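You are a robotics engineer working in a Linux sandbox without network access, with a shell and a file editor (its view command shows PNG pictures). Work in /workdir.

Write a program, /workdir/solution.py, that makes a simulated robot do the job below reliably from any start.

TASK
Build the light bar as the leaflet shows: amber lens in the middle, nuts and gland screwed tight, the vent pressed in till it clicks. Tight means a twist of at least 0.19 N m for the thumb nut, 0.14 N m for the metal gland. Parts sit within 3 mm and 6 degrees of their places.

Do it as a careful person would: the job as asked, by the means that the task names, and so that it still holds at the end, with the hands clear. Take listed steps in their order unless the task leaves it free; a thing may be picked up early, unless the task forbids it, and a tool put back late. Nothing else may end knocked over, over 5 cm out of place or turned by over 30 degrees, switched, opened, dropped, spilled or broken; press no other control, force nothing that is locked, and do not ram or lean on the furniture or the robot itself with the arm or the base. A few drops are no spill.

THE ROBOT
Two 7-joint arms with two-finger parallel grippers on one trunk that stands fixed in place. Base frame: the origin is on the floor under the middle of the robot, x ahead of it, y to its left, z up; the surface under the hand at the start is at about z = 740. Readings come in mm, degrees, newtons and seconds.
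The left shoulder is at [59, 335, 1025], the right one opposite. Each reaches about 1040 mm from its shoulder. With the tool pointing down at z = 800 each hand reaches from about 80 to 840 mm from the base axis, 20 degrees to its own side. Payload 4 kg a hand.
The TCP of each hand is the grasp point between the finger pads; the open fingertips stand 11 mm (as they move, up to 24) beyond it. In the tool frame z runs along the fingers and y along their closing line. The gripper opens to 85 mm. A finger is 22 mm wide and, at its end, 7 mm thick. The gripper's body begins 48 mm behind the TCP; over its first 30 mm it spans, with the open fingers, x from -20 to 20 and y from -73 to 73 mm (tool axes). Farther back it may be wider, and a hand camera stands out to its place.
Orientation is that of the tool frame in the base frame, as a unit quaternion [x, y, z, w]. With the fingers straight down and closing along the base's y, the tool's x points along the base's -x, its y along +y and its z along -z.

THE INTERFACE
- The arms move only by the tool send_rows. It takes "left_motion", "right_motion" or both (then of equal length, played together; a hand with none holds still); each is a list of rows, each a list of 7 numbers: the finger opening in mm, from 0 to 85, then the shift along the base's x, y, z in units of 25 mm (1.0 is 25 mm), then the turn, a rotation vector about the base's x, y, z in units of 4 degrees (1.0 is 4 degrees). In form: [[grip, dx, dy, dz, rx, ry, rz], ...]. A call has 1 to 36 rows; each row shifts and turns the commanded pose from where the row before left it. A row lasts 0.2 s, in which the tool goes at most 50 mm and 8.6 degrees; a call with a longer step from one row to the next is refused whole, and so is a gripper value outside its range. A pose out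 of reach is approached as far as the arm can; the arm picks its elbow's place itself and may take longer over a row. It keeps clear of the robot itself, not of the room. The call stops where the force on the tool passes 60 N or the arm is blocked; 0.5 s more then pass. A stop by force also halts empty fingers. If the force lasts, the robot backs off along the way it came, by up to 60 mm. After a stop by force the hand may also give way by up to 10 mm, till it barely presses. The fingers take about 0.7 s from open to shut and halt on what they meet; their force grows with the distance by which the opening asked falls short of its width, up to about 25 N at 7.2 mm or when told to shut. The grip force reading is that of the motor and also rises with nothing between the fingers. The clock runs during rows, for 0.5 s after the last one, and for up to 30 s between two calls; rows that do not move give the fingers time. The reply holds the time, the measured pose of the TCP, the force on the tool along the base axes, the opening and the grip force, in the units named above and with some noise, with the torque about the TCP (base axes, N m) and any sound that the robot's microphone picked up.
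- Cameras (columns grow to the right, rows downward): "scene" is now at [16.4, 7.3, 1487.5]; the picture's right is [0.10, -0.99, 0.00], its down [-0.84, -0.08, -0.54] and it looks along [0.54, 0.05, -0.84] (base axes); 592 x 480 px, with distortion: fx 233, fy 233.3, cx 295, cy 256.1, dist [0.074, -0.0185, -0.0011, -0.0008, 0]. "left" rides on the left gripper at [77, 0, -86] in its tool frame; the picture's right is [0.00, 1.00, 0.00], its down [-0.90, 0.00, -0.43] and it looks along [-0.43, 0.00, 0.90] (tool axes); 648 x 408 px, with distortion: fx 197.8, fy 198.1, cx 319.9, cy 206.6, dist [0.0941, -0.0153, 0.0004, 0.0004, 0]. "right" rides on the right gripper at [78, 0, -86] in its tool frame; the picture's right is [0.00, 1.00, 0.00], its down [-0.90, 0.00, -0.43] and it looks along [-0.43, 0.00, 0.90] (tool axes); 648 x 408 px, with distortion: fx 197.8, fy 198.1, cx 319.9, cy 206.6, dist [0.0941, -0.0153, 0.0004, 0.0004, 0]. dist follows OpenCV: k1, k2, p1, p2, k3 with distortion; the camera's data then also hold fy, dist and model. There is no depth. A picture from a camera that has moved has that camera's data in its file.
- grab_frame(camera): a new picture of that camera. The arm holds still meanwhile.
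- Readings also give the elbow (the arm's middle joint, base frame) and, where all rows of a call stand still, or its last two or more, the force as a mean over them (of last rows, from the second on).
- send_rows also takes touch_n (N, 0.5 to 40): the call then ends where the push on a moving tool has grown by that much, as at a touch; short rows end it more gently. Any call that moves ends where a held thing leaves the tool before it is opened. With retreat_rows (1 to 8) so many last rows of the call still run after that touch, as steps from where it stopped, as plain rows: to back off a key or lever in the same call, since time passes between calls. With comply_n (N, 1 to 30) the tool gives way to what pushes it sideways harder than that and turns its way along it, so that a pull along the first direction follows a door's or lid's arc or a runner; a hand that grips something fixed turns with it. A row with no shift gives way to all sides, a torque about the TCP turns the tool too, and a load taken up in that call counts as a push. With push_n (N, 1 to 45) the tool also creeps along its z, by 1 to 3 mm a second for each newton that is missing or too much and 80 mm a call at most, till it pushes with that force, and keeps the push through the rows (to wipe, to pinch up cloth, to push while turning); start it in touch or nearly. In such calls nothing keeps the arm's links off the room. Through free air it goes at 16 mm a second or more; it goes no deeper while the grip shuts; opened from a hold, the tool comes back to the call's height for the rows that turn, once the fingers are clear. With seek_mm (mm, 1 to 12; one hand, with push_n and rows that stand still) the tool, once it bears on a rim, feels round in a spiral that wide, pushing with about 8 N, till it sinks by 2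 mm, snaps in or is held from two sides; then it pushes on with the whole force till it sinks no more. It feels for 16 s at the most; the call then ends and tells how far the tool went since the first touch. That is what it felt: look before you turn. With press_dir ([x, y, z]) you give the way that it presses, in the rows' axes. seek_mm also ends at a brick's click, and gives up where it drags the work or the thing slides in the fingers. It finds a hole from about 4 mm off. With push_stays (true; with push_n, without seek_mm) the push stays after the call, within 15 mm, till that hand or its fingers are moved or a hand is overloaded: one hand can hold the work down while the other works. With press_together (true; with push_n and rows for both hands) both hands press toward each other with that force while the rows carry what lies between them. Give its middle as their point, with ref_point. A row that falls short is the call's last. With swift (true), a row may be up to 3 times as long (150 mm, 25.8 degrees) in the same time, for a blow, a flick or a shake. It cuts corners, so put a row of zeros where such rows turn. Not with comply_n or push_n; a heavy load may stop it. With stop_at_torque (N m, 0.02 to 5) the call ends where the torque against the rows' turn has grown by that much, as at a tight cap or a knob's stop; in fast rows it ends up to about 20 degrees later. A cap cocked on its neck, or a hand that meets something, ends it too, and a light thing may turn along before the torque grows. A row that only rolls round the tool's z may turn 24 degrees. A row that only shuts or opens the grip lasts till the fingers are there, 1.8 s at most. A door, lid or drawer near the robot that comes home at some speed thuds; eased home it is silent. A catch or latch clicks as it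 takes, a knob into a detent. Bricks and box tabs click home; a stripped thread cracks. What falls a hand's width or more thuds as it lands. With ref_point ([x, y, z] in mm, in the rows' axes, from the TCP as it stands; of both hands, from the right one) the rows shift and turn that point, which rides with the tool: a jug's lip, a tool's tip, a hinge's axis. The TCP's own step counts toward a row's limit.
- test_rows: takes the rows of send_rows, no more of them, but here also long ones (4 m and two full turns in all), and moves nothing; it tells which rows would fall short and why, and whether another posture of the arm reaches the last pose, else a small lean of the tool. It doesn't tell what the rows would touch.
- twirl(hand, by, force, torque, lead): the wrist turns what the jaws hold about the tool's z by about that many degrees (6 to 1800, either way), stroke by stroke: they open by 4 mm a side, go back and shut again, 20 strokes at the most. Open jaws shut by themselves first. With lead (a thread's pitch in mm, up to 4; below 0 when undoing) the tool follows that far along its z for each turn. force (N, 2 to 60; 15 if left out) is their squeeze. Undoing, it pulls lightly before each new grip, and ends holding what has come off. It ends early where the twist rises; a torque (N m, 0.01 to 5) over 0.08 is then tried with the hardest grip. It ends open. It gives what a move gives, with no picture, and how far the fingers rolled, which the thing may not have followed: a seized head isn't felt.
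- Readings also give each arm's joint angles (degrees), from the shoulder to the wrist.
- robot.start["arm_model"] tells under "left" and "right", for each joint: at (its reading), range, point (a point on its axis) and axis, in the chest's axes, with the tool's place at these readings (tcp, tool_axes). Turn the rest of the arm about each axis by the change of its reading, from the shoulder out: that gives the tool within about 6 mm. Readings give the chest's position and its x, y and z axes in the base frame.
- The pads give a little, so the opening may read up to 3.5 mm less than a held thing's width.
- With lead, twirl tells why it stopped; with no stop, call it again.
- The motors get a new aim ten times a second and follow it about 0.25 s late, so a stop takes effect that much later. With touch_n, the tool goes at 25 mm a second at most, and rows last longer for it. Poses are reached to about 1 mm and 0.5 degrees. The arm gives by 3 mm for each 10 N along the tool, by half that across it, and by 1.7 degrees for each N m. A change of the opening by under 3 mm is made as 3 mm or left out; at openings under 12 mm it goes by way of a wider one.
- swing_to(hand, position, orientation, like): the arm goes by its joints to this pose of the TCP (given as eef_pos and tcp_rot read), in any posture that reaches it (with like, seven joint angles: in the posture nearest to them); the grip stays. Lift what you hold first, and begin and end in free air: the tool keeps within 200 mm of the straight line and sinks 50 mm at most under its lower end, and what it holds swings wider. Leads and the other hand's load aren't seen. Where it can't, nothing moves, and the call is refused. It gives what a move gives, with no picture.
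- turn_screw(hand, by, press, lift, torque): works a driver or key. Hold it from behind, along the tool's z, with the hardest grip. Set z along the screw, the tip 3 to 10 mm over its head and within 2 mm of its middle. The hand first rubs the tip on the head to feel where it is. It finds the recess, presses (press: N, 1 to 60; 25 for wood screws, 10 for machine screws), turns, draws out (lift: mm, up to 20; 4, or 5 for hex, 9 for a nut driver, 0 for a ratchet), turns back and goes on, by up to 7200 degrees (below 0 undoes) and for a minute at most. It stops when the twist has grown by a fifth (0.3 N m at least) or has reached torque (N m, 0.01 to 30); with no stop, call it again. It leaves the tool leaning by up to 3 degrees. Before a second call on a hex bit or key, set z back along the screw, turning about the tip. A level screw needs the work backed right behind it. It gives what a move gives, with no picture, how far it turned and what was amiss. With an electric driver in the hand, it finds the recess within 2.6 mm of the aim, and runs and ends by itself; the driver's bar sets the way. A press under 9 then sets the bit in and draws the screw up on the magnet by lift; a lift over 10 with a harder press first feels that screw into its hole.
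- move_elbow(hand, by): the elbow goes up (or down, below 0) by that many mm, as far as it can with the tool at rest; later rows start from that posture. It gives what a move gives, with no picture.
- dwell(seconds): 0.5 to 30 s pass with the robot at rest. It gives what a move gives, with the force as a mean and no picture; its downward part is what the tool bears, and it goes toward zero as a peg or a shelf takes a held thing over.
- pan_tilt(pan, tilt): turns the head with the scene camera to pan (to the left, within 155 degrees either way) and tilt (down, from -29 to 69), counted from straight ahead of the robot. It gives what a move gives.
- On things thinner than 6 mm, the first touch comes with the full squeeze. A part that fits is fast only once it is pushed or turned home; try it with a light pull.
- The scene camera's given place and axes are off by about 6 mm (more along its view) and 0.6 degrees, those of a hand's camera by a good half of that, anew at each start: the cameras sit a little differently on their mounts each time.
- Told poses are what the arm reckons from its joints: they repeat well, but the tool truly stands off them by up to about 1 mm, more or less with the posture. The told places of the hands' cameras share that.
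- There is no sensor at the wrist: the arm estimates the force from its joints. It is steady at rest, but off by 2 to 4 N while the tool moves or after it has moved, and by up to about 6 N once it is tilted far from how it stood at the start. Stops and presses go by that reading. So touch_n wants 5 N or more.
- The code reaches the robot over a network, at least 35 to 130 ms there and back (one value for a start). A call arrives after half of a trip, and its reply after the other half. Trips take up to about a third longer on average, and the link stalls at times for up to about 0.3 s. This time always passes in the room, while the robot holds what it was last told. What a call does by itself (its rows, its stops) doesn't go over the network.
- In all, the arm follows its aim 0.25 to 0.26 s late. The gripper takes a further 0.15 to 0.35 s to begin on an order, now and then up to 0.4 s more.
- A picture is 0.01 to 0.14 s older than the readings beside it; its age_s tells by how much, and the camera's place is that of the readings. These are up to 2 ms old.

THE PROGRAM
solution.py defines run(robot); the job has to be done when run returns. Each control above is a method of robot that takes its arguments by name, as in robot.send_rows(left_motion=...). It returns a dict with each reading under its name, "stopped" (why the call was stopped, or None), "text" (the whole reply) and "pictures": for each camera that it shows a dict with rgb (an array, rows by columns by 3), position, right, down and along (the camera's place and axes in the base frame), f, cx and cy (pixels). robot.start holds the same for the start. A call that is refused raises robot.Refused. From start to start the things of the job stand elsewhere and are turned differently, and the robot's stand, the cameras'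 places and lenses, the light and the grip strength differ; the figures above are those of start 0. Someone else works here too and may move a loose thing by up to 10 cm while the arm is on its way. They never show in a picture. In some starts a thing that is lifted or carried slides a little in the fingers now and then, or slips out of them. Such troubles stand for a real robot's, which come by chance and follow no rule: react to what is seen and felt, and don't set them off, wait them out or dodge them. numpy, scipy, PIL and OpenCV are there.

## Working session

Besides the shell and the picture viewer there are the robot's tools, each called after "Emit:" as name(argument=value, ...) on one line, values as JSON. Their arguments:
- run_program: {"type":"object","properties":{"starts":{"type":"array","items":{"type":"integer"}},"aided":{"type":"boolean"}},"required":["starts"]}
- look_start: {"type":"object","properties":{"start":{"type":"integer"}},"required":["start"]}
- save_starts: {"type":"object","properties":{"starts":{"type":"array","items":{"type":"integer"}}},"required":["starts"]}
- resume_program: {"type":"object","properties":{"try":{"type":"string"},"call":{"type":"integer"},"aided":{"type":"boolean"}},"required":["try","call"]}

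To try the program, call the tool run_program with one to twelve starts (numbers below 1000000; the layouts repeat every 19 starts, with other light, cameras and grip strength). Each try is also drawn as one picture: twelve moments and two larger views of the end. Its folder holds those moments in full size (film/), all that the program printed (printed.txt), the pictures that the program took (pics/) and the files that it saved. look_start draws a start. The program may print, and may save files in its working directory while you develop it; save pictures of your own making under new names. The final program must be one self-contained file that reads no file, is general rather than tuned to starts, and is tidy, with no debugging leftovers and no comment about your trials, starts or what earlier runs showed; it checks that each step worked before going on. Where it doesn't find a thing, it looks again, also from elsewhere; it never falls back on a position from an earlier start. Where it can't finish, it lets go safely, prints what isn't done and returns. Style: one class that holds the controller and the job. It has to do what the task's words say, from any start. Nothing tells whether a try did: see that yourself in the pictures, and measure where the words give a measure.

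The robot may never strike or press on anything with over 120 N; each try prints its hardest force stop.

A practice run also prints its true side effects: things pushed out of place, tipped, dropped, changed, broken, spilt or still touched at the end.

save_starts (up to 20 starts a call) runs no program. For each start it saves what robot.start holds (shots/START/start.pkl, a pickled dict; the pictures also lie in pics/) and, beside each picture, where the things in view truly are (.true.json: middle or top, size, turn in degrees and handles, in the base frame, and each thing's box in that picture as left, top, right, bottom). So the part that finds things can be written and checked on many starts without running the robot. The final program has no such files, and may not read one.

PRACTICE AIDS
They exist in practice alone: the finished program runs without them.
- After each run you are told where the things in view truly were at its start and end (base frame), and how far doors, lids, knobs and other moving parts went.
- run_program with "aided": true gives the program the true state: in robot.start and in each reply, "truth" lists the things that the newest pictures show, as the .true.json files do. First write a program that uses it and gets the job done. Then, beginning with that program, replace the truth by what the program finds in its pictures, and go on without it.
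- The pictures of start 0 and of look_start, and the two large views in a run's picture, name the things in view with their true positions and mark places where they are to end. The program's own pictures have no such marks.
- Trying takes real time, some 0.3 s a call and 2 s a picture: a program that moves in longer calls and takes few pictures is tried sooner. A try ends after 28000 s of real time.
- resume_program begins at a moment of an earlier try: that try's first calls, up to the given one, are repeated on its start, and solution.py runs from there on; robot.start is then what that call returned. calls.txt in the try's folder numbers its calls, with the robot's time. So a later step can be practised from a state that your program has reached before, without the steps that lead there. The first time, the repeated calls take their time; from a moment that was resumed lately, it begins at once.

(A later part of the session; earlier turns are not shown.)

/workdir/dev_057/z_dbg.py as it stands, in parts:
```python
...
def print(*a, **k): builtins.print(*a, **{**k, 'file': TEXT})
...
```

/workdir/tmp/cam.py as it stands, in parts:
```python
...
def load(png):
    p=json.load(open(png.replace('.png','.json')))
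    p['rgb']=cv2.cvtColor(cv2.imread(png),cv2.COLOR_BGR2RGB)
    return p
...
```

View /workdir/tmp/a.png

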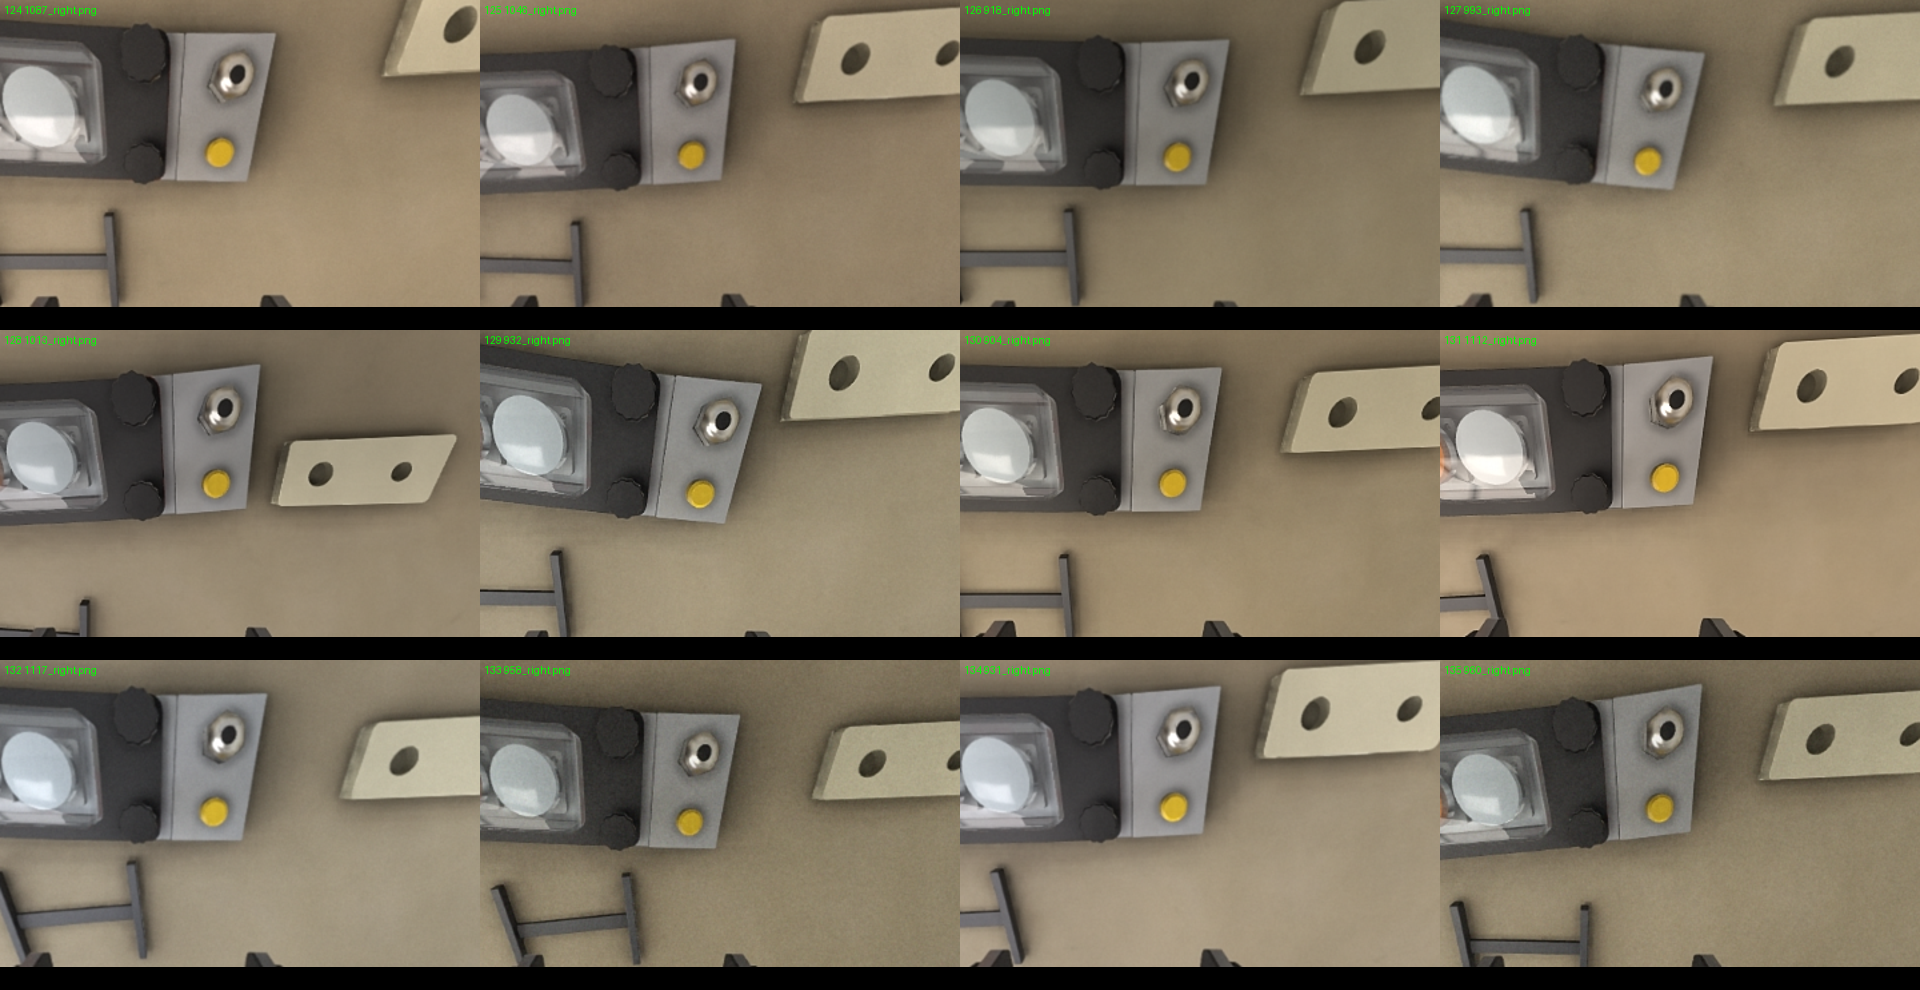

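View /workdir/tmp/a1.png

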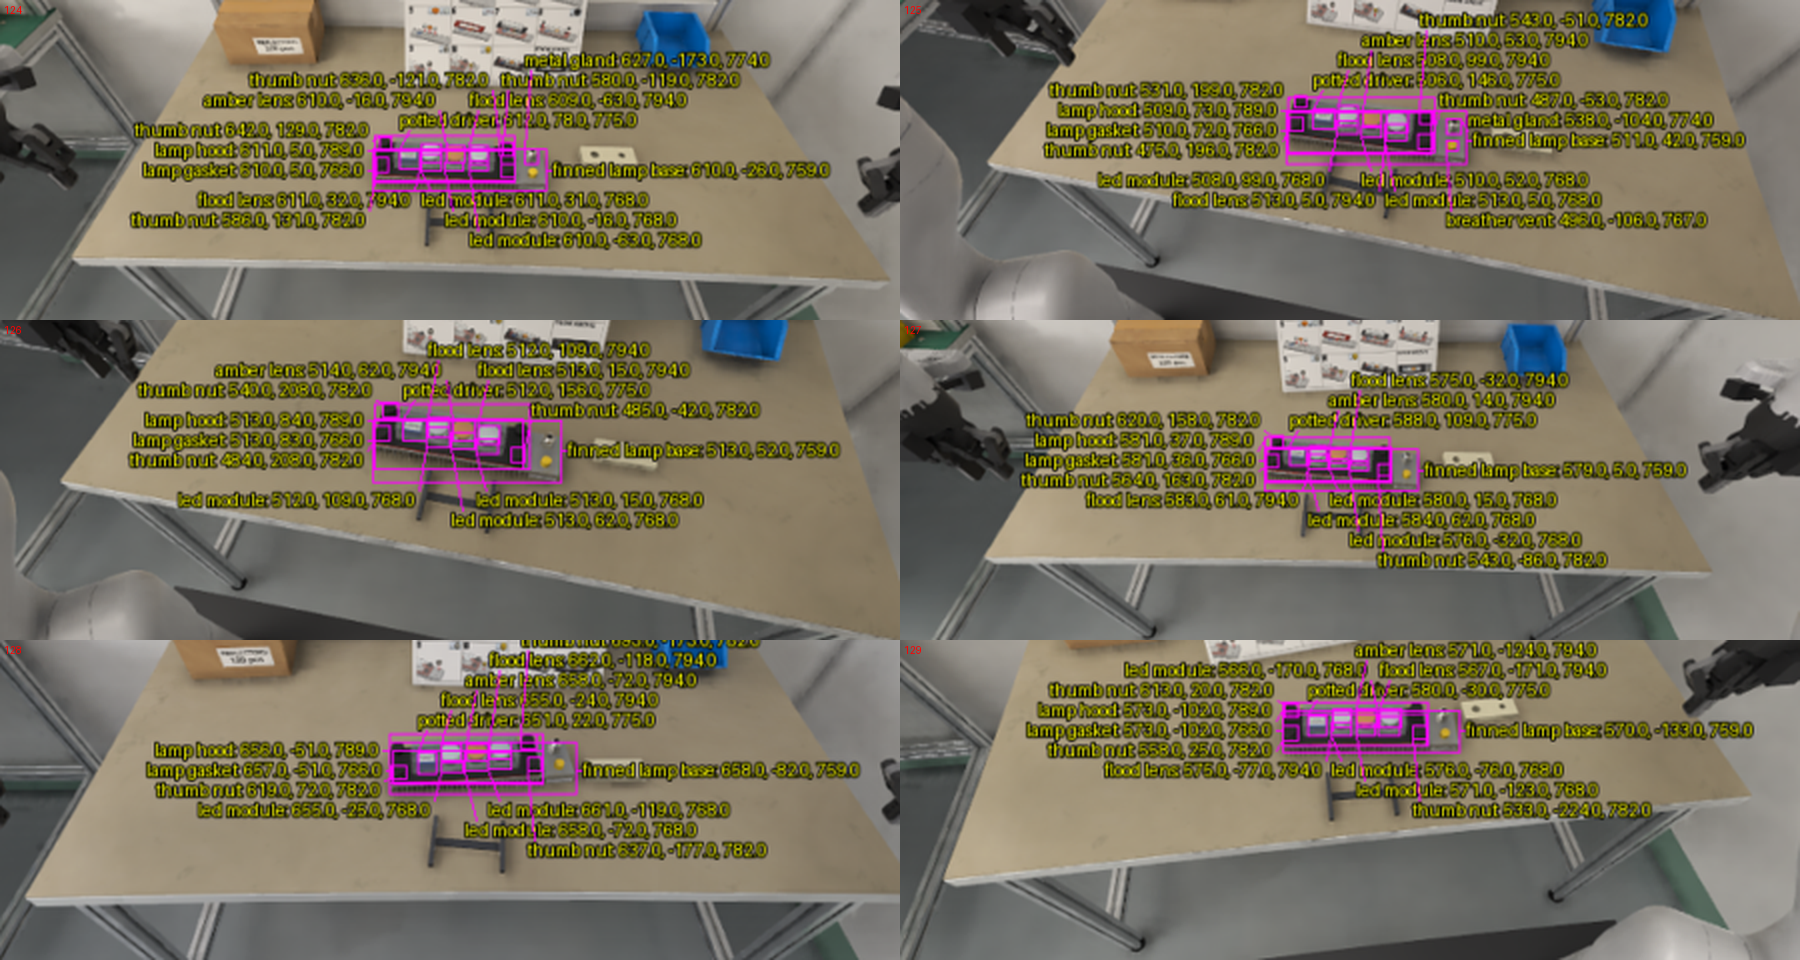

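View /workdir/tmp/a2.png

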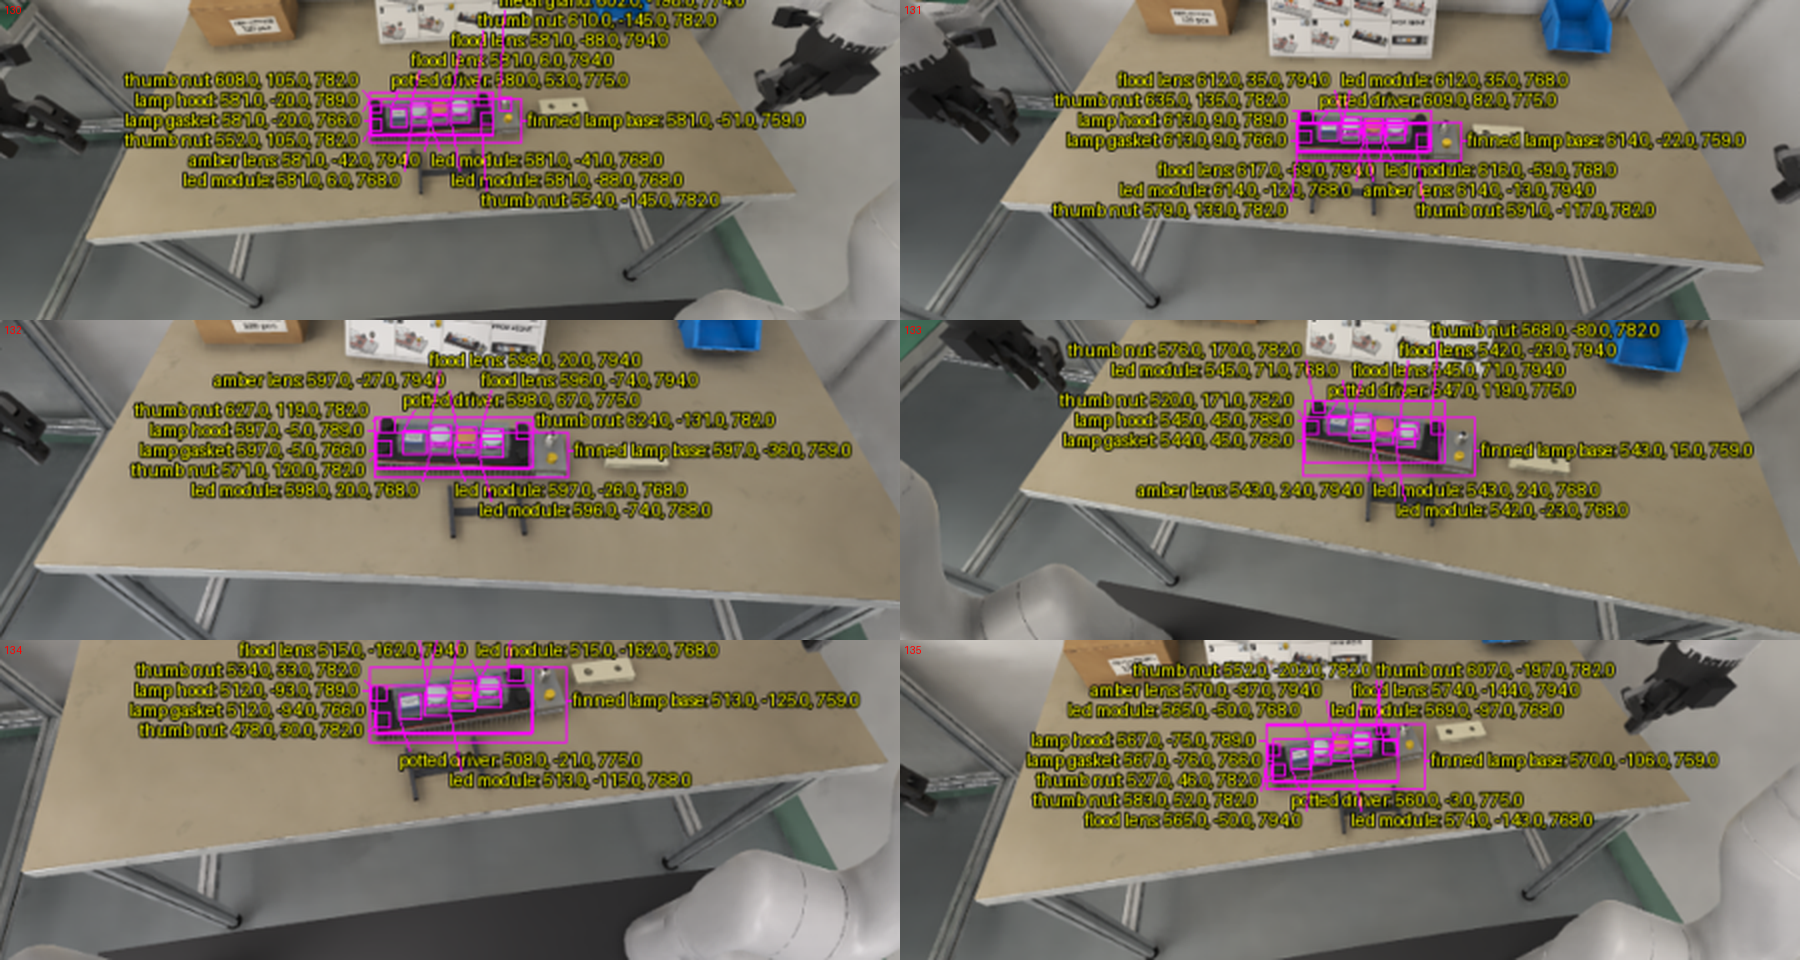

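Emit:
run_program(starts=[136,137,138,139,140,141,142,143,144,145,146,147])

```text
start 136: the program ran to its end; ended at 1874 s after 953 calls; force stops 0; side effects: none; picture: runs/058_start136/film.png
truly, at the start (base frame, mm): finned lamp base middle [631.0, -92.0, 759.0], turned -84.0 degrees; potted driver middle [780.0, 151.0, 751.0], turned 113.0 degrees; led module middle [494.0, 163.0, 744.0], turned 169.0 degrees; reflector cup middle [483.0, 247.0, 752.0], turned -52.0 degrees; flood lens middle [630.0, 280.0, 749.0], turned -140.0 degrees; led module middle [498.0, 343.0, 744.0], turned 79.0 degrees; reflector cup middle [656.0, 383.0, 752.0], turned -68.0 degrees; amber lens middle [811.0, 251.0, 749.0], turned 157.0 degrees; led module middle [485.0, 93.0, 744.0], turned 135.0 degrees; reflector cup middle [631.0, 209.0, 752.0], turned 39.0 degrees; flood lens middle [636.0, 137.0, 749.0], turned -60.0 degrees; lamp gasket middle [492.0, -164.0, 754.0], turned -87.0 degrees; lamp hood middle [775.0, -66.0, 761.0], turned -92.0 degrees; thumb nut middle [445.0, -398.0, 749.0], turned 151.0 degrees; thumb nut middle [750.0, -310.0, 749.0], turned -49.0 degrees; thumb nut middle [496.0, -347.0, 749.0], turned -105.0 degrees
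truly, at the end (base frame, mm): finned lamp base middle [630.0, -92.0, 759.0], turned -84.0 degrees; potted driver middle [619.0, 12.0, 775.0], turned 96.0 degrees; led module middle [629.0, -82.0, 768.0], turned -84.0 degrees; reflector cup middle [623.0, -35.0, 778.0], turned -104.0 degrees; flood lens middle [634.0, -129.0, 794.0], turned 167.0 degrees; led module middle [624.0, -35.0, 768.0], turned -84.0 degrees; reflector cup middle [629.0, -82.0, 778.0], turned -136.0 degrees; amber lens middle [630.0, -82.0, 794.0], turned 88.0 degrees; led module middle [635.0, -129.0, 768.0], turned 96.0 degrees; flood lens middle [623.0, -36.0, 794.0], turned -98.0 degrees; lamp gasket middle [627.0, -60.0, 766.0], turned -83.0 degrees; lamp hood middle [627.0, -61.0, 789.0], turned -84.0 degrees; thumb nut middle [640.0, 66.0, 782.0], turned -93.0 degrees; thumb nut middle [613.0, -188.0, 782.0], turned 37.0 degrees; thumb nut middle [668.0, -182.0, 782.0], turned -152.0 degrees; thumb nut middle [585.0, 60.0, 782.0], turned -143.0 degrees
The light bar is built.

start 137: the program ran to its end; ended at 1993 s after 994 calls; force stops 0; side effects: none; picture: runs/058_start137/film.png
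truly, at the start (base frame, mm): finned lamp base middle [575.0, -2.0, 759.0], turned -90.0 degrees; potted driver middle [499.0, 218.0, 751.0], turned 42.0 degrees; led module middle [423.0, 364.0, 744.0], turned -90.0 degrees; reflector cup middle [588.0, 373.0, 752.0], turned 95.0 degrees; flood lens middle [525.0, 370.0, 749.0], turned 26.0 degrees; led module middle [460.0, 292.0, 744.0], turned -101.0 degrees; reflector cup middle [705.0, 285.0, 752.0], turned -45.0 degrees; amber lens middle [535.0, 509.0, 749.0], turned -128.0 degrees; led module middle [416.0, 193.0, 744.0], turned 14.0 degrees; reflector cup middle [776.0, 396.0, 752.0], turned 89.0 degrees; flood lens middle [598.0, 227.0, 749.0], turned -92.0 degrees; lamp gasket middle [457.0, 9.0, 754.0], turned -94.0 degrees; lamp hood middle [701.0, 37.0, 761.0], turned 90.0 degrees; thumb nut middle [490.0, -207.0, 749.0], turned 144.0 degrees; thumb nut middle [500.0, -387.0, 749.0], turned 99.0 degrees; thumb nut middle [537.0, -320.0, 749.0], turned -105.0 degrees
truly, at the end (base frame, mm): finned lamp base middle [574.0, -1.0, 759.0], turned -90.0 degrees; potted driver middle [574.0, 102.0, 775.0], turned -90.0 degrees; led module middle [575.0, 9.0, 768.0], turned 90.0 degrees; reflector cup middle [575.0, 8.0, 778.0], turned 50.0 degrees; flood lens middle [575.0, 56.0, 794.0], turned -49.0 degrees; led module middle [575.0, -38.0, 768.0], turned 90.0 degrees; reflector cup middle [575.0, -38.0, 778.0], turned -46.0 degrees; amber lens middle [575.0, 9.0, 794.0], turned 128.0 degrees; led module middle [575.0, 56.0, 768.0], turned -90.0 degrees; reflector cup middle [575.0, 56.0, 778.0], turned 29.0 degrees; flood lens middle [575.0, -38.0, 794.0], turned -122.0 degrees; lamp gasket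 middle [574.0, 30.0, 766.0], turned -90.0 degrees; lamp hood middle [574.0, 30.0, 789.0], turned 91.0 degrees; thumb nut middle [603.0, -95.0, 782.0], turned -110.0 degrees; thumb nut middle [546.0, 155.0, 782.0], turned -137.0 degrees; thumb nut middle [602.0, 155.0, 782.0], turned 58.0 degrees
Setback: the cup is not between the fingers
Setback: no gland in sight
The light bar is built.

start 138: the program ran to its end; ended at 2095 s after 1073 calls; force stops 0; side effects: none; picture: runs/058_start138/film.png
truly, at the start (base frame, mm): finned lamp base middle [613.0, 21.0, 759.0], turned -92.0 degrees; potted driver middle [698.0, 276.0, 751.0], turned -107.0 degrees; led module middle [560.0, 346.0, 744.0], turned 169.0 degrees; reflector cup middle [805.0, 274.0, 752.0], turned 1.0 degrees; flood lens middle [562.0, 497.0, 749.0], turned -116.0 degrees; led module middle [458.0, 413.0, 744.0], turned -130.0 degrees; reflector cup middle [546.0, 268.0, 752.0], turned 89.0 degrees; amber lens middle [727.0, 444.0, 749.0], turned 13.0 degrees; led module middle [898.0, 193.0, 744.0], turned -158.0 degrees; reflector cup middle [457.0, 180.0, 752.0], turned 104.0 degrees; flood lens middle [633.0, 247.0, 749.0], turned -85.0 degrees; lamp gasket middle [494.0, -4.0, 754.0], turned -94.0 degrees; lamp hood middle [727.0, 26.0, 761.0], turned -93.0 degrees; thumb nut middle [763.0, -172.0, 749.0], turned 158.0 degrees; thumb nut middle [446.0, -227.0, 749.0], turned -25.0 degrees; thumb nut middle [755.0, -253.0, 749.0], turned -62.0 degrees
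truly, at the end (base frame, mm): finned lamp base middle [612.0, 24.0, 759.0], turned -93.0 degrees; potted driver middle [616.0, 128.0, 775.0], turned 88.0 degrees; led module middle [612.0, 34.0, 768.0], turned 88.0 degrees; reflector cup middle [614.0, 81.0, 778.0], turned -76.0 degrees; flood lens middle [615.0, 82.0, 794.0], turned 137.0 degrees; led module middle [614.0, 81.0, 768.0], turned 88.0 degrees; reflector cup middle [612.0, 34.0, 778.0], turned 27.0 degrees; amber lens middle [612.0, 34.0, 794.0], turned -95.0 degrees; led module middle [610.0, -13.0, 768.0], turned 88.0 degrees; reflector cup middle [610.0, -13.0, 778.0], turned 27.0 degrees; flood lens middle [611.0, -13.0, 794.0], turned -117.0 degrees; lamp gasket middle [613.0, 55.0, 766.0], turned -93.0 degrees; lamp hood middle [614.0, 55.0, 789.0], turned -93.0 degrees; thumb nut middle [580.0, -69.0, 782.0], turned -110.0 degrees; thumb nut middle [636.0, -71.0, 782.0], turned 89.0 degrees; thumb nut middle [647.0, 179.0, 782.0], turned 108.0 degrees
Setback: the right hand was stopped: stopped in row 8 (right hand): the held thing left the tool; the commanded pose is now the measured one
Setback: the right hand was stopped: stopped in row 7 (right hand): the held thing left the tool; the commanded pose is now the measured one
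The light bar is built.

start 139: the program ran to its end; ended at 1939 s after 941 calls; force stops 0; side effects: none; picture: runs/058_start139/film.png
truly, at the start (base frame, mm): finned lamp base middle [637.0, -51.0, 759.0], turned -89.0 degrees; potted driver middle [790.0, 219.0, 751.0], turned -110.0 degrees; led module middle [528.0, 420.0, 744.0], turned 126.0 degrees; reflector cup middle [512.0, 108.0, 752.0], turned -98.0 degrees; flood lens middle [559.0, 207.0, 749.0], turned -96.0 degrees; led module middle [455.0, 342.0, 744.0], turned -129.0 degrees; reflector cup middle [526.0, 320.0, 752.0], turned 40.0 degrees; amber lens middle [694.0, 401.0, 749.0], turned 170.0 degrees; led module middle [683.0, 180.0, 744.0], turned -116.0 degrees; reflector cup middle [716.0, 269.0, 752.0], turned -39.0 degrees; flood lens middle [834.0, 147.0, 749.0], turned -159.0 degrees; lamp gasket middle [504.0, -93.0, 754.0], turned -88.0 degrees; lamp hood middle [799.0, -82.0, 761.0], turned -96.0 degrees; thumb nut middle [536.0, -266.0, 749.0], turned 92.0 degrees; thumb nut middle [500.0, -380.0, 749.0], turned 36.0 degrees; thumb nut middle [419.0, -139.0, 749.0], turned 80.0 degrees
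truly, at the end (base frame, mm): finned lamp base middle [636.0, -52.0, 759.0], turned -89.0 degrees; potted driver middle [635.0, 52.0, 775.0], turned -89.0 degrees; led module middle [636.0, -42.0, 768.0], turned 91.0 degrees; reflector cup middle [637.0, -89.0, 778.0], turned -7.0 degrees; flood lens middle [637.0, -89.0, 794.0], turned -140.0 degrees; led module middle [636.0, 5.0, 768.0], turned 91.0 degrees; reflector cup middle [636.0, -42.0, 778.0], turned -19.0 degrees; amber lens middle [637.0, -42.0, 794.0], turned 96.0 degrees; led module middle [637.0, -89.0, 768.0], turned 91.0 degrees; reflector cup middle [636.0, 5.0, 778.0], turned -113.0 degrees; flood lens middle [636.0, 5.0, 794.0], turned 142.0 degrees; lamp gasket middle [636.0, -21.0, 766.0], turned -89.0 degrees; lamp hood middle [636.0, -21.0, 789.0], turned -89.0 degrees; thumb nut middle [610.0, -146.0, 782.0], turned 172.0 degrees; thumb nut middle [606.0, 104.0, 782.0], turned 158.0 degrees; thumb nut middle [662.0, 105.0, 782.0], turned -14.0 degrees
Setback: the module has moved
The light bar is built.

start 140: the program ran to its end; ended at 1805 s after 865 calls; force stops 0; side effects: none; picture: runs/058_start140/film.png
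truly, at the start (base frame, mm): finned lamp base middle [561.0, -27.0, 759.0], turned -93.0 degrees; potted driver middle [404.0, 168.0, 751.0], turned 122.0 degrees; led module middle [467.0, 353.0, 744.0], turned -140.0 degrees; reflector cup middle [429.0, 428.0, 752.0], turned -69.0 degrees; flood lens middle [726.0, 334.0, 749.0], turned -120.0 degrees; led module middle [419.0, 279.0, 744.0], turned 24.0 degrees; reflector cup middle [709.0, 413.0, 752.0], turned 160.0 degrees; amber lens middle [709.0, 239.0, 749.0], turned -66.0 degrees; led module middle [644.0, 311.0, 744.0], turned -20.0 degrees; reflector cup middle [531.0, 261.0, 752.0], turned -35.0 degrees; flood lens middle [488.0, 194.0, 749.0], turned 20.0 degrees; lamp gasket middle [438.0, -47.0, 754.0], turned -90.0 degrees; lamp hood middle [709.0, 43.0, 761.0], turned 94.0 degrees; thumb nut middle [410.0, -344.0, 749.0], turned 94.0 degrees; thumb nut middle [415.0, -418.0, 749.0], turned 177.0 degrees; thumb nut middle [760.0, -413.0, 749.0], turned -128.0 degrees
truly, at the end (base frame, mm): finned lamp base middle [560.0, -28.0, 759.0], turned -92.0 degrees; potted driver middle [565.0, 76.0, 775.0], turned 87.0 degrees; led module middle [561.0, -18.0, 768.0], turned 88.0 degrees; flood lens middle [563.0, 29.0, 794.0], turned 163.0 degrees; led module middle [559.0, -65.0, 768.0], turned -93.0 degrees; amber lens middle [561.0, -19.0, 794.0], turned -129.0 degrees; led module middle [562.0, 29.0, 768.0], turned -93.0 degrees; reflector cup middle [563.0, 29.0, 778.0], turned -109.0 degrees; flood lens middle [559.0, -65.0, 794.0], turned -27.0 degrees; lamp gasket middle [562.0, 3.0, 766.0], turned -92.0 degrees; lamp hood middle [561.0, 3.0, 789.0], turned 88.0 degrees; thumb nut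 middle [539.0, 129.0, 782.0], turned -139.0 degrees; thumb nut middle [529.0, -121.0, 782.0], turned -74.0 degrees; thumb nut middle [585.0, -123.0, 782.0], turned 1.0 degrees; thumb nut middle [595.0, 127.0, 782.0], turned -37.0 degrees; metal gland middle [575.0, -176.0, 774.0], turned -167.0 degrees
Setback: the right hand was stopped: stopped in row 9 (right hand): the force on the tool changed by as much as was asked; the commanded pose now lies on the row's line, as far along as the tool got
The light bar is built.

start 141: the program ran to its end; ended at 1816 s after 890 calls; force stops 0; side effects: none; picture: runs/058_start141/film.png
truly, at the start (base frame, mm): finned lamp base middle [600.0, -9.0, 759.0], turned -88.0 degrees; potted driver middle [484.0, 525.0, 751.0], turned 160.0 degrees; led module middle [410.0, 419.0, 744.0], turned 164.0 degrees; reflector cup middle [634.0, 397.0, 752.0], turned 60.0 degrees; flood lens middle [612.0, 497.0, 749.0], turned -99.0 degrees; led module middle [615.0, 269.0, 744.0], turned -18.0 degrees; reflector cup middle [603.0, 333.0, 752.0], turned -105.0 degrees; amber lens middle [491.0, 386.0, 749.0], turned -1.0 degrees; led module middle [476.0, 205.0, 744.0], turned -99.0 degrees; reflector cup middle [781.0, 279.0, 752.0], turned 149.0 degrees; flood lens middle [448.0, 276.0, 749.0], turned -105.0 degrees; lamp gasket middle [482.0, -10.0, 754.0], turned -90.0 degrees; lamp hood middle [707.0, 19.0, 761.0], turned -90.0 degrees; thumb nut middle [456.0, -306.0, 749.0], turned 171.0 degrees; thumb nut middle [708.0, -192.0, 749.0], turned -127.0 degrees; thumb nut middle [377.0, -38.0, 749.0], turned 82.0 degrees
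truly, at the end (base frame, mm): finned lamp base middle [599.0, -9.0, 759.0], turned -89.0 degrees; potted driver middle [597.0, 95.0, 775.0], turned 91.0 degrees; led module middle [601.0, -46.0, 768.0], turned 91.0 degrees; reflector cup middle [601.0, -46.0, 778.0], turned -14.0 degrees; flood lens middle [601.0, -46.0, 794.0], turned 157.0 degrees; led module middle [598.0, 48.0, 768.0], turned -89.0 degrees; reflector cup middle [600.0, 1.0, 778.0], turned 167.0 degrees; amber lens middle [600.0, 1.0, 794.0], turned -90.0 degrees; led module middle [600.0, 1.0, 768.0], turned -89.0 degrees; reflector cup middle [599.0, 48.0, 778.0], turned 105.0 degrees; flood lens middle [598.0, 48.0, 794.0], turned -179.0 degrees; lamp gasket middle [599.0, 22.0, 766.0], turned -89.0 degrees; lamp hood middle [599.0, 22.0, 789.0], turned -89.0 degrees; thumb nut middle [629.0, -102.0, 782.0], turned -57.0 degrees; thumb nut middle [573.0, -104.0, 782.0], turned -58.0 degrees; thumb nut middle [624.0, 148.0, 782.0], turned 175.0 degrees
The light bar is built.

start 142: the program ran to its end; ended at 1421 s after 530 calls; force stops 0; side effects: none; picture: runs/058_start142/film.png
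truly, at the start (base frame, mm): finned lamp base middle [595.0, 71.0, 759.0], turned -89.0 degrees; potted driver middle [677.0, 500.0, 751.0], turned -60.0 degrees; led module middle [473.0, 313.0, 744.0], turned 179.0 degrees; reflector cup middle [839.0, 319.0, 752.0], turned 91.0 degrees; flood lens middle [507.0, 487.0, 749.0], turned 82.0 degrees; led module middle [668.0, 373.0, 744.0], turned 140.0 degrees; reflector cup middle [400.0, 373.0, 752.0], turned 85.0 degrees; amber lens middle [662.0, 606.0, 749.0], turned -100.0 degrees; led module middle [478.0, 387.0, 744.0], turned -150.0 degrees; reflector cup middle [542.0, 555.0, 752.0], turned 14.0 degrees; flood lens middle [562.0, 331.0, 749.0], turned 62.0 degrees; lamp gasket middle [466.0, 88.0, 754.0], turned -87.0 degrees; lamp hood middle [715.0, 136.0, 761.0], turned -89.0 degrees; thumb nut middle [424.0, -167.0, 749.0], turned 58.0 degrees; thumb nut middle [733.0, -145.0, 749.0], turned -171.0 degrees; thumb nut middle [685.0, -83.0, 749.0], turned 34.0 degrees
truly, at the end (base frame, mm): finned lamp base middle [595.0, 71.0, 759.0], turned -89.0 degrees; potted driver middle [628.0, 477.0, 751.0], turned 108.0 degrees; led module middle [473.0, 313.0, 744.0], turned 179.0 degrees; reflector cup middle [839.0, 319.0, 752.0], turned 91.0 degrees; flood lens middle [507.0, 487.0, 749.0], turned 82.0 degrees; led module middle [668.0, 373.0, 744.0], turned 140.0 degrees; reflector cup middle [400.0, 373.0, 752.0], turned 85.0 degrees; amber lens middle [662.0, 606.0, 749.0], turned -100.0 degrees; led module middle [478.0, 387.0, 744.0], turned -150.0 degrees; reflector cup middle [542.0, 555.0, 752.0], turned 14.0 degrees; flood lens middle [562.0, 331.0, 749.0], turned 62.0 degrees; lamp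 gasket middle [466.0, 88.0, 754.0], turned -87.0 degrees; lamp hood middle [715.0, 136.0, 761.0], turned -89.0 degrees; thumb nut middle [424.0, -167.0, 749.0], turned 58.0 degrees; thumb nut middle [733.0, -145.0, 749.0], turned -171.0 degrees; thumb nut middle [685.0, -83.0, 749.0], turned 34.0 degrees
Setback: the left hand was stopped: stopped in row 5 (left hand): the held thing left the tool; the commanded pose is now the measured one
Setback: the left hand was stopped: stopped in row 5 (left hand): the held thing left the tool; the commanded pose is now the measured one
Setback: no driver in sight
Setback: no driver in sight
Setback: no driver in sight
Setback: no driver in sight
Setback: no driver in sight
Setback: no driver in sight
Setback: no driver in sight
Setback: no driver in sight
Not done: driver, module, module, module, cup, cup, cup, flood, amber, flood, gasket, hood, nut, nut, nut, nut, gland, vent

start 143: the program did not end by itself; ended at 14389 s after 2336 calls; force stops 0; side effects: none; picture: runs/058_start143/film.png
truly, at the start (base frame, mm): finned lamp base middle [611.0, -26.0, 759.0], turned -92.0 degrees; potted driver middle [726.0, 136.0, 751.0], turned -85.0 degrees; led module middle [467.0, 312.0, 744.0], turned 43.0 degrees; reflector cup middle [547.0, 215.0, 752.0], turned -180.0 degrees; flood lens middle [683.0, 280.0, 749.0], turned -143.0 degrees; led module middle [615.0, 340.0, 744.0], turned -81.0 degrees; reflector cup middle [566.0, 275.0, 752.0], turned 158.0 degrees; amber lens middle [534.0, 464.0, 749.0], turned 117.0 degrees; led module middle [890.0, 166.0, 744.0], turned 62.0 degrees; reflector cup middle [512.0, 381.0, 752.0], turned -162.0 degrees; flood lens middle [717.0, 201.0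, 749.0], turned -174.0 degrees; lamp gasket middle [482.0, -27.0, 754.0], turned -90.0 degrees; lamp hood middle [772.0, -60.0, 761.0], turned -88.0 degrees; thumb nut middle [457.0, -263.0, 749.0], turned 173.0 degrees; thumb nut middle [581.0, -231.0, 749.0], turned -18.0 degrees; thumb nut middle [789.0, -248.0, 749.0], turned 162.0 degrees
truly, at the end (base frame, mm): finned lamp base middle [611.0, -26.0, 759.0], turned -92.0 degrees; potted driver middle [615.0, 77.0, 775.0], turned -92.0 degrees; led module middle [614.0, 30.0, 768.0], turned -92.0 degrees; reflector cup middle [547.0, 215.0, 752.0], turned -180.0 degrees; flood lens middle [683.0, 280.0, 749.0], turned -143.0 degrees; led module middle [612.0, -17.0, 768.0], turned -92.0 degrees; reflector cup middle [566.0, 275.0, 752.0], turned 158.0 degrees; amber lens middle [534.0, 464.0, 749.0], turned 117.0 degrees; led module middle [960.0, 168.0, 744.0], turned 65.0 degrees; reflector cup middle [512.0, 381.0, 752.0], turned -162.0 degrees; flood lens middle [717.0, 201.0, 749.0], turned -174.0 degrees; lamp gasket middle [482.0, -27.0, 754.0], turned -90.0 degrees; lamp hood middle [772.0, -60.0, 761.0], turned -88.0 degrees; thumb nut middle [457.0, -263.0, 749.0], turned 173.0 degrees; thumb nut middle [581.0, -231.0, 749.0], turned -18.0 degrees; thumb nut middle [789.0, -248.0, 749.0], turned 162.0 degrees
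Setback: the module has moved
Setback: no module in sight
Setback: no module in sight
Setback: the standing module is not between the fingers
Setback: the standing module is not between the fingers
Setback: the standing module is not between the fingers
Setback: the standing module is not between the fingers
Setback: the standing module is not between the fingers
Setback: the standing module is not between the fingers

start 144: the program ran to its end; ended at 1872 s after 899 calls; force stops 0; side effects: none; picture: runs/058_start144/film.png
truly, at the start (base frame, mm): finned lamp base middle [514.0, 42.0, 759.0], turned -87.0 degrees; potted driver middle [695.0, 209.0, 751.0], turned -38.0 degrees; led module middle [527.0, 318.0, 744.0], turned -36.0 degrees; reflector cup middle [541.0, 399.0, 752.0], turned -177.0 degrees; flood lens middle [586.0, 461.0, 749.0], turned -29.0 degrees; led module middle [331.0, 421.0, 744.0], turned 39.0 degrees; reflector cup middle [421.0, 523.0, 752.0], turned -134.0 degrees; amber lens middle [396.0, 358.0, 749.0], turned 98.0 degrees; led module middle [390.0, 240.0, 744.0], turned 132.0 degrees; reflector cup middle [624.0, 272.0, 752.0], turned 48.0 degrees; flood lens middle [614.0, 187.0, 749.0], turned 5.0 degrees; lamp gasket middle [389.0, 53.0, 754.0], turned -93.0 degrees; lamp hood middle [672.0, -6.0, 761.0], turned 103.0 degrees; thumb nut middle [356.0, -317.0, 749.0], turned 143.0 degrees; thumb nut middle [443.0, -201.0, 749.0], turned 150.0 degrees; thumb nut middle [348.0, -130.0, 749.0], turned 23.0 degrees
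truly, at the end (base frame, mm): finned lamp base middle [514.0, 42.0, 759.0], turned -87.0 degrees; potted driver middle [509.0, 145.0, 775.0], turned -87.0 degrees; led module middle [511.0, 98.0, 768.0], turned -87.0 degrees; flood lens middle [512.0, 98.0, 794.0], turned -131.0 degrees; led module middle [516.0, 5.0, 768.0], turned 93.0 degrees; reflector cup middle [516.0, 4.0, 778.0], turned 154.0 degrees; amber lens middle [513.0, 51.0, 794.0], turned 11.0 degrees; led module middle [514.0, 51.0, 768.0], turned 93.0 degrees; reflector cup middle [512.0, 98.0, 778.0], turned -8.0 degrees; flood lens middle [516.0, 5.0, 794.0], turned -52.0 degrees; lamp gasket middle [513.0, 73.0, 766.0], turned -87.0 degrees; lamp hood middle [513.0, 72.0, 789.0], turned 93.0 degrees; thumb nut middle [535.0, 199.0, 782.0], turned -122.0 degrees; thumb nut middle [479.0, 196.0, 782.0], turned -89.0 degrees; thumb nut middle [547.0, -51.0, 782.0], turned 123.0 degrees; thumb nut middle [491.0, -54.0, 782.0], turned -55.0 degrees
The light bar is built.

start 145: the program ran to its end; ended at 1928 s after 984 calls; force stops 0; side effects: none; picture: runs/058_start145/film.png
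truly, at the start (base frame, mm): finned lamp base middle [516.0, 51.0, 759.0], turned -90.0 degrees; potted driver middle [522.0, 380.0, 751.0], turned -168.0 degrees; led module middle [355.0, 540.0, 744.0], turned 95.0 degrees; reflector cup middle [554.0, 454.0, 752.0], turned -94.0 degrees; flood lens middle [451.0, 347.0, 749.0], turned 128.0 degrees; led module middle [440.0, 412.0, 744.0], turned -13.0 degrees; reflector cup middle [625.0, 448.0, 752.0], turned 10.0 degrees; amber lens middle [371.0, 374.0, 749.0], turned 57.0 degrees; led module middle [363.0, 273.0, 744.0], turned -129.0 degrees; reflector cup middle [435.0, 491.0, 752.0], turned 104.0 degrees; flood lens middle [649.0, 241.0, 749.0], turned 73.0 degrees; lamp gasket middle [395.0, 50.0, 754.0], turned -90.0 degrees; lamp hood middle [661.0, 40.0, 761.0], turned 93.0 degrees; thumb nut middle [443.0, -199.0, 749.0], turned 123.0 degrees; thumb nut middle [322.0, -59.0, 749.0], turned -59.0 degrees; thumb nut middle [625.0, -156.0, 749.0], turned 107.0 degrees
truly, at the end (base frame, mm): finned lamp base middle [514.0, 51.0, 759.0], turned -90.0 degrees; potted driver middle [515.0, 155.0, 775.0], turned 90.0 degrees; led module middle [514.0, 14.0, 768.0], turned -90.0 degrees; reflector cup middle [514.0, 61.0, 778.0], turned 162.0 degrees; flood lens middle [514.0, 108.0, 794.0], turned 75.0 degrees; led module middle [514.0, 108.0, 768.0], turned -91.0 degrees; reflector cup middle [514.0, 13.0, 778.0], turned -154.0 degrees; amber lens middle [514.0, 61.0, 794.0], turned -33.0 degrees; led module middle [514.0, 61.0, 768.0], turned 90.0 degrees; reflector cup middle [514.0, 108.0, 778.0], turned 19.0 degrees; flood lens middle [514.0, 13.0, 794.0], turned 13.0 degrees; lamp gasket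 middle [514.0, 82.0, 766.0], turned -90.0 degrees; lamp hood middle [514.0, 82.0, 789.0], turned 90.0 degrees; thumb nut middle [542.0, -43.0, 782.0], turned -127.0 degrees; thumb nut middle [542.0, 207.0, 782.0], turned 24.0 degrees; thumb nut middle [486.0, 207.0, 782.0], turned -139.0 degrees
Setback: the left hand was stopped: stopped in row 6 (left hand): the held thing left the tool; the commanded pose is now the measured one
The light bar is built.

start 146: the program ran to its end; ended at 1800 s after 915 calls; force stops 0; side effects: none; picture: runs/058_start146/film.png
truly, at the start (base frame, mm): finned lamp base middle [581.0, 4.0, 759.0], turned -95.0 degrees; potted driver middle [428.0, 304.0, 751.0], turned 154.0 degrees; led module middle [653.0, 390.0, 744.0], turned 22.0 degrees; reflector cup middle [464.0, 471.0, 752.0], turned -141.0 degrees; flood lens middle [602.0, 327.0, 749.0], turned 10.0 degrees; led module middle [427.0, 233.0, 744.0], turned 57.0 degrees; reflector cup middle [688.0, 181.0, 752.0], turned -113.0 degrees; amber lens middle [722.0, 317.0, 749.0], turned -135.0 degrees; led module middle [414.0, 389.0, 744.0], turned -32.0 degrees; reflector cup middle [499.0, 277.0, 752.0], turned 162.0 degrees; flood lens middle [582.0, 241.0, 749.0], turned -112.0 degrees; lamp gasket middle [449.0, 23.0, 754.0], turned -91.0 degrees; lamp hood middle [759.0, -5.0, 761.0], turned -89.0 degrees; thumb nut middle [672.0, -332.0, 749.0], turned -117.0 degrees; thumb nut middle [536.0, -318.0, 749.0], turned -57.0 degrees; thumb nut middle [492.0, -241.0, 749.0], turned -59.0 degrees
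truly, at the end (base frame, mm): finned lamp base middle [579.0, 5.0, 759.0], turned -94.0 degrees; potted driver middle [587.0, 108.0, 775.0], turned 85.0 degrees; led module middle [576.0, -32.0, 768.0], turned -94.0 degrees; reflector cup middle [579.0, 14.0, 778.0], turned 138.0 degrees; flood lens middle [583.0, 61.0, 794.0], turned -69.0 degrees; led module middle [583.0, 61.0, 768.0], turned -95.0 degrees; reflector cup middle [576.0, -33.0, 778.0], turned -141.0 degrees; amber lens middle [579.0, 14.0, 794.0], turned 145.0 degrees; led module middle [579.0, 14.0, 768.0], turned -94.0 degrees; reflector cup middle [583.0, 61.0, 778.0], turned 82.0 degrees; flood lens middle [576.0, -33.0, 794.0], turned -161.0 degrees; lamp gasket middle [581.0, 36.0, 766.0], turned -94.0 degrees; lamp hood middle [581.0, 35.0, 789.0], turned 86.0 degrees; thumb nut middle [544.0, -87.0, 782.0], turned -46.0 degrees; thumb nut middle [619.0, 158.0, 782.0], turned 108.0 degrees; thumb nut middle [563.0, 163.0, 782.0], turned 57.0 degrees
The light bar is built.

start 147: the program ran to its end; ended at 1843 s after 959 calls; force stops 0; side effects: none; picture: runs/058_start147/film.png
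truly, at the start (base frame, mm): finned lamp base middle [659.0, -82.0, 759.0], turned -86.0 degrees; potted driver middle [771.0, 324.0, 751.0], turned -16.0 degrees; led module middle [489.0, 291.0, 744.0], turned 84.0 degrees; reflector cup middle [455.0, 403.0, 752.0], turned 119.0 degrees; flood lens middle [561.0, 333.0, 749.0], turned -146.0 degrees; led module middle [443.0, 171.0, 744.0], turned 4.0 degrees; reflector cup middle [519.0, 450.0, 752.0], turned -89.0 degrees; amber lens middle [644.0, 372.0, 749.0], turned -93.0 degrees; led module middle [512.0, 133.0, 744.0], turned -155.0 degrees; reflector cup middle [550.0, 253.0, 752.0], turned 105.0 degrees; flood lens middle [596.0, 138.0, 749.0], turned -68.0 degrees; lamp gasket middle [489.0, -52.0, 754.0], turned -95.0 degrees; lamp hood middle [804.0, 104.0, 761.0], turned -93.0 degrees; thumb nut middle [480.0, -357.0, 749.0], turned -138.0 degrees; thumb nut middle [811.0, -292.0, 749.0], turned 103.0 degrees; thumb nut middle [752.0, -146.0, 749.0], turned -79.0 degrees
truly, at the end (base frame, mm): finned lamp base middle [656.0, -81.0, 759.0], turned -86.0 degrees; potted driver middle [650.0, 23.0, 775.0], turned -86.0 degrees; led module middle [653.0, -24.0, 768.0], turned -86.0 degrees; reflector cup middle [653.0, -24.0, 778.0], turned 18.0 degrees; flood lens middle [653.0, -25.0, 794.0], turned 128.0 degrees; led module middle [656.0, -71.0, 768.0], turned 94.0 degrees; reflector cup middle [656.0, -71.0, 778.0], turned -146.0 degrees; amber lens middle [656.0, -72.0, 794.0], turned -179.0 degrees; led module middle [659.0, -118.0, 768.0], turned -86.0 degrees; reflector cup middle [659.0, -118.0, 778.0], turned 64.0 degrees; flood lens middle [659.0, -118.0, 794.0], turned -34.0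 degrees; lamp gasket middle [654.0, -50.0, 766.0], turned -86.0 degrees; lamp hood middle [654.0, -50.0, 789.0], turned -86.0 degrees; thumb nut middle [691.0, -173.0, 782.0], turned 160.0 degrees; thumb nut middle [635.0, -176.0, 782.0], turned -148.0 degrees; thumb nut middle [618.0, 73.0, 782.0], turned 36.0 degrees
The light bar is built.
```

```bash
cd /workdir; cat tmp/pics.py; ls runs/058_start142/pics | grep png | wc -l; ls runs/058_start143/pics | grep png | wc -l; python3 - <<'EOF'
import json,glob,os,numpy as np
for run,spot in (('058_start142',(628,477)),('058_start143',(960,168))):
    out=[]
    for f in sorted(glob.glob(f'/workdir/runs/{run}/pics/*.json'),key=lambda f:int(os.path.basename(f).split('_')[0])):
        if 'true' in f: continue
        j=json.load(open(f)); p=np.array(j['position']); out.append((os.path.basename(f)[:-5],*p.round().astype(int).tolist(),int(np.hypot(*(p[:2]-spot)))))
    print(run,len(out)); print([o for o in out if o[-1]<(90 if run[-1]=='2' else 260)][:40])
EOF
```

```text
import sys,glob,cv2,numpy as np,json
d=sys.argv[1]; a,b=int(sys.argv[2]),int(sys.argv[3]); n=int(sys.argv[4]) if len(sys.argv)>4 else 3
fs=sorted((int(f.split('/')[-1].split('_')[0]),f) for f in glob.glob(f'/workdir/runs/{d}/pics/*.png'))
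ims=[]
for i,f in fs:
    if a<=i<=b and 'scene' not in f:
        im=cv2.imread(f); j=json.load(open(f[:-3]+'json'))
        cv2.putText(im,f"{f.split('/')[-1][:-4]} {j['position']}",(3,16),0,.55,(0,255,0),2); ims.append(im)
while len(ims)%n: ims.append(0*ims[0])
m=np.vstack([np.hstack(ims[j:j+n]) for j in range(0,len(ims),n)])
s=min(1,1700/m.shape[1]); cv2.imwrite('/workdir/tmp/a.png',cv2.resize(m,None,fx=s,fy=s,interpolation=cv2.INTER_AREA))
152
685
058_start142 152
[('121_left', 675, 501, 913, 52), ('137_left', 656, 453, 914, 36), ('141_left', 677, 513, 914, 60), ('144_left', 608, 547, 914, 72), ('147_left', 640, 478, 891, 12), ('152_left', 642, 477, 857, 13), ('160_left', 598, 499, 914, 36), ('164_left', 560, 479, 1070, 68), ('217_left', 561, 479, 1069, 67), ('269_left', 560, 478, 1069, 67), ('318_left', 560, 480, 1069, 68), ('368_left', 561, 478, 1069, 67), ('417_left', 560, 478, 1070, 68), ('466_left', 561, 477, 1069, 67), ('514_left', 560, 480, 1070, 68), ('562_left', 561, 478, 1069, 67)]
058_start143 685
[('125_left', 727, 142, 912, 234), ('129_left', 735, 60, 889, 249), ('133_left', 732, 61, 857, 251), ('238_left', 888, 167, 915, 72), ('241_left', 890, 167, 910, 69), ('245_left', 891, 167, 915, 69), ('264_left', 717, 201, 915, 245), ('296_left', 856, 196, 915, 107), ('322_left', 916, 194, 915, 50), ('524_left', 714, 203, 916, 247), ('548_left', 858, 119, 915, 112), ('564_left', 914, 190, 914, 50), ('726_left', 716, 201, 915, 246), ('749_left', 860, 119, 915, 111), ('756_left', 917, 193, 915, 49), ('887_left', 716, 201, 914, 246), ('890_left', 907, 146, 915, 57), ('983_left', 716, 204, 915, 246), ('992_left', 920, 198, 914, 49), ('1347_left', 717, 207, 914, 246), ('1551_left', 717, 203, 914, 245), ('1569_left', 919, 195, 914, 49), ('1586_left', 908, 144, 913, 57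), ('1793_left', 717, 207, 913, 246), ('2086_left', 715, 202, 915, 247), ('2102_left', 918, 194, 915, 49)]
```

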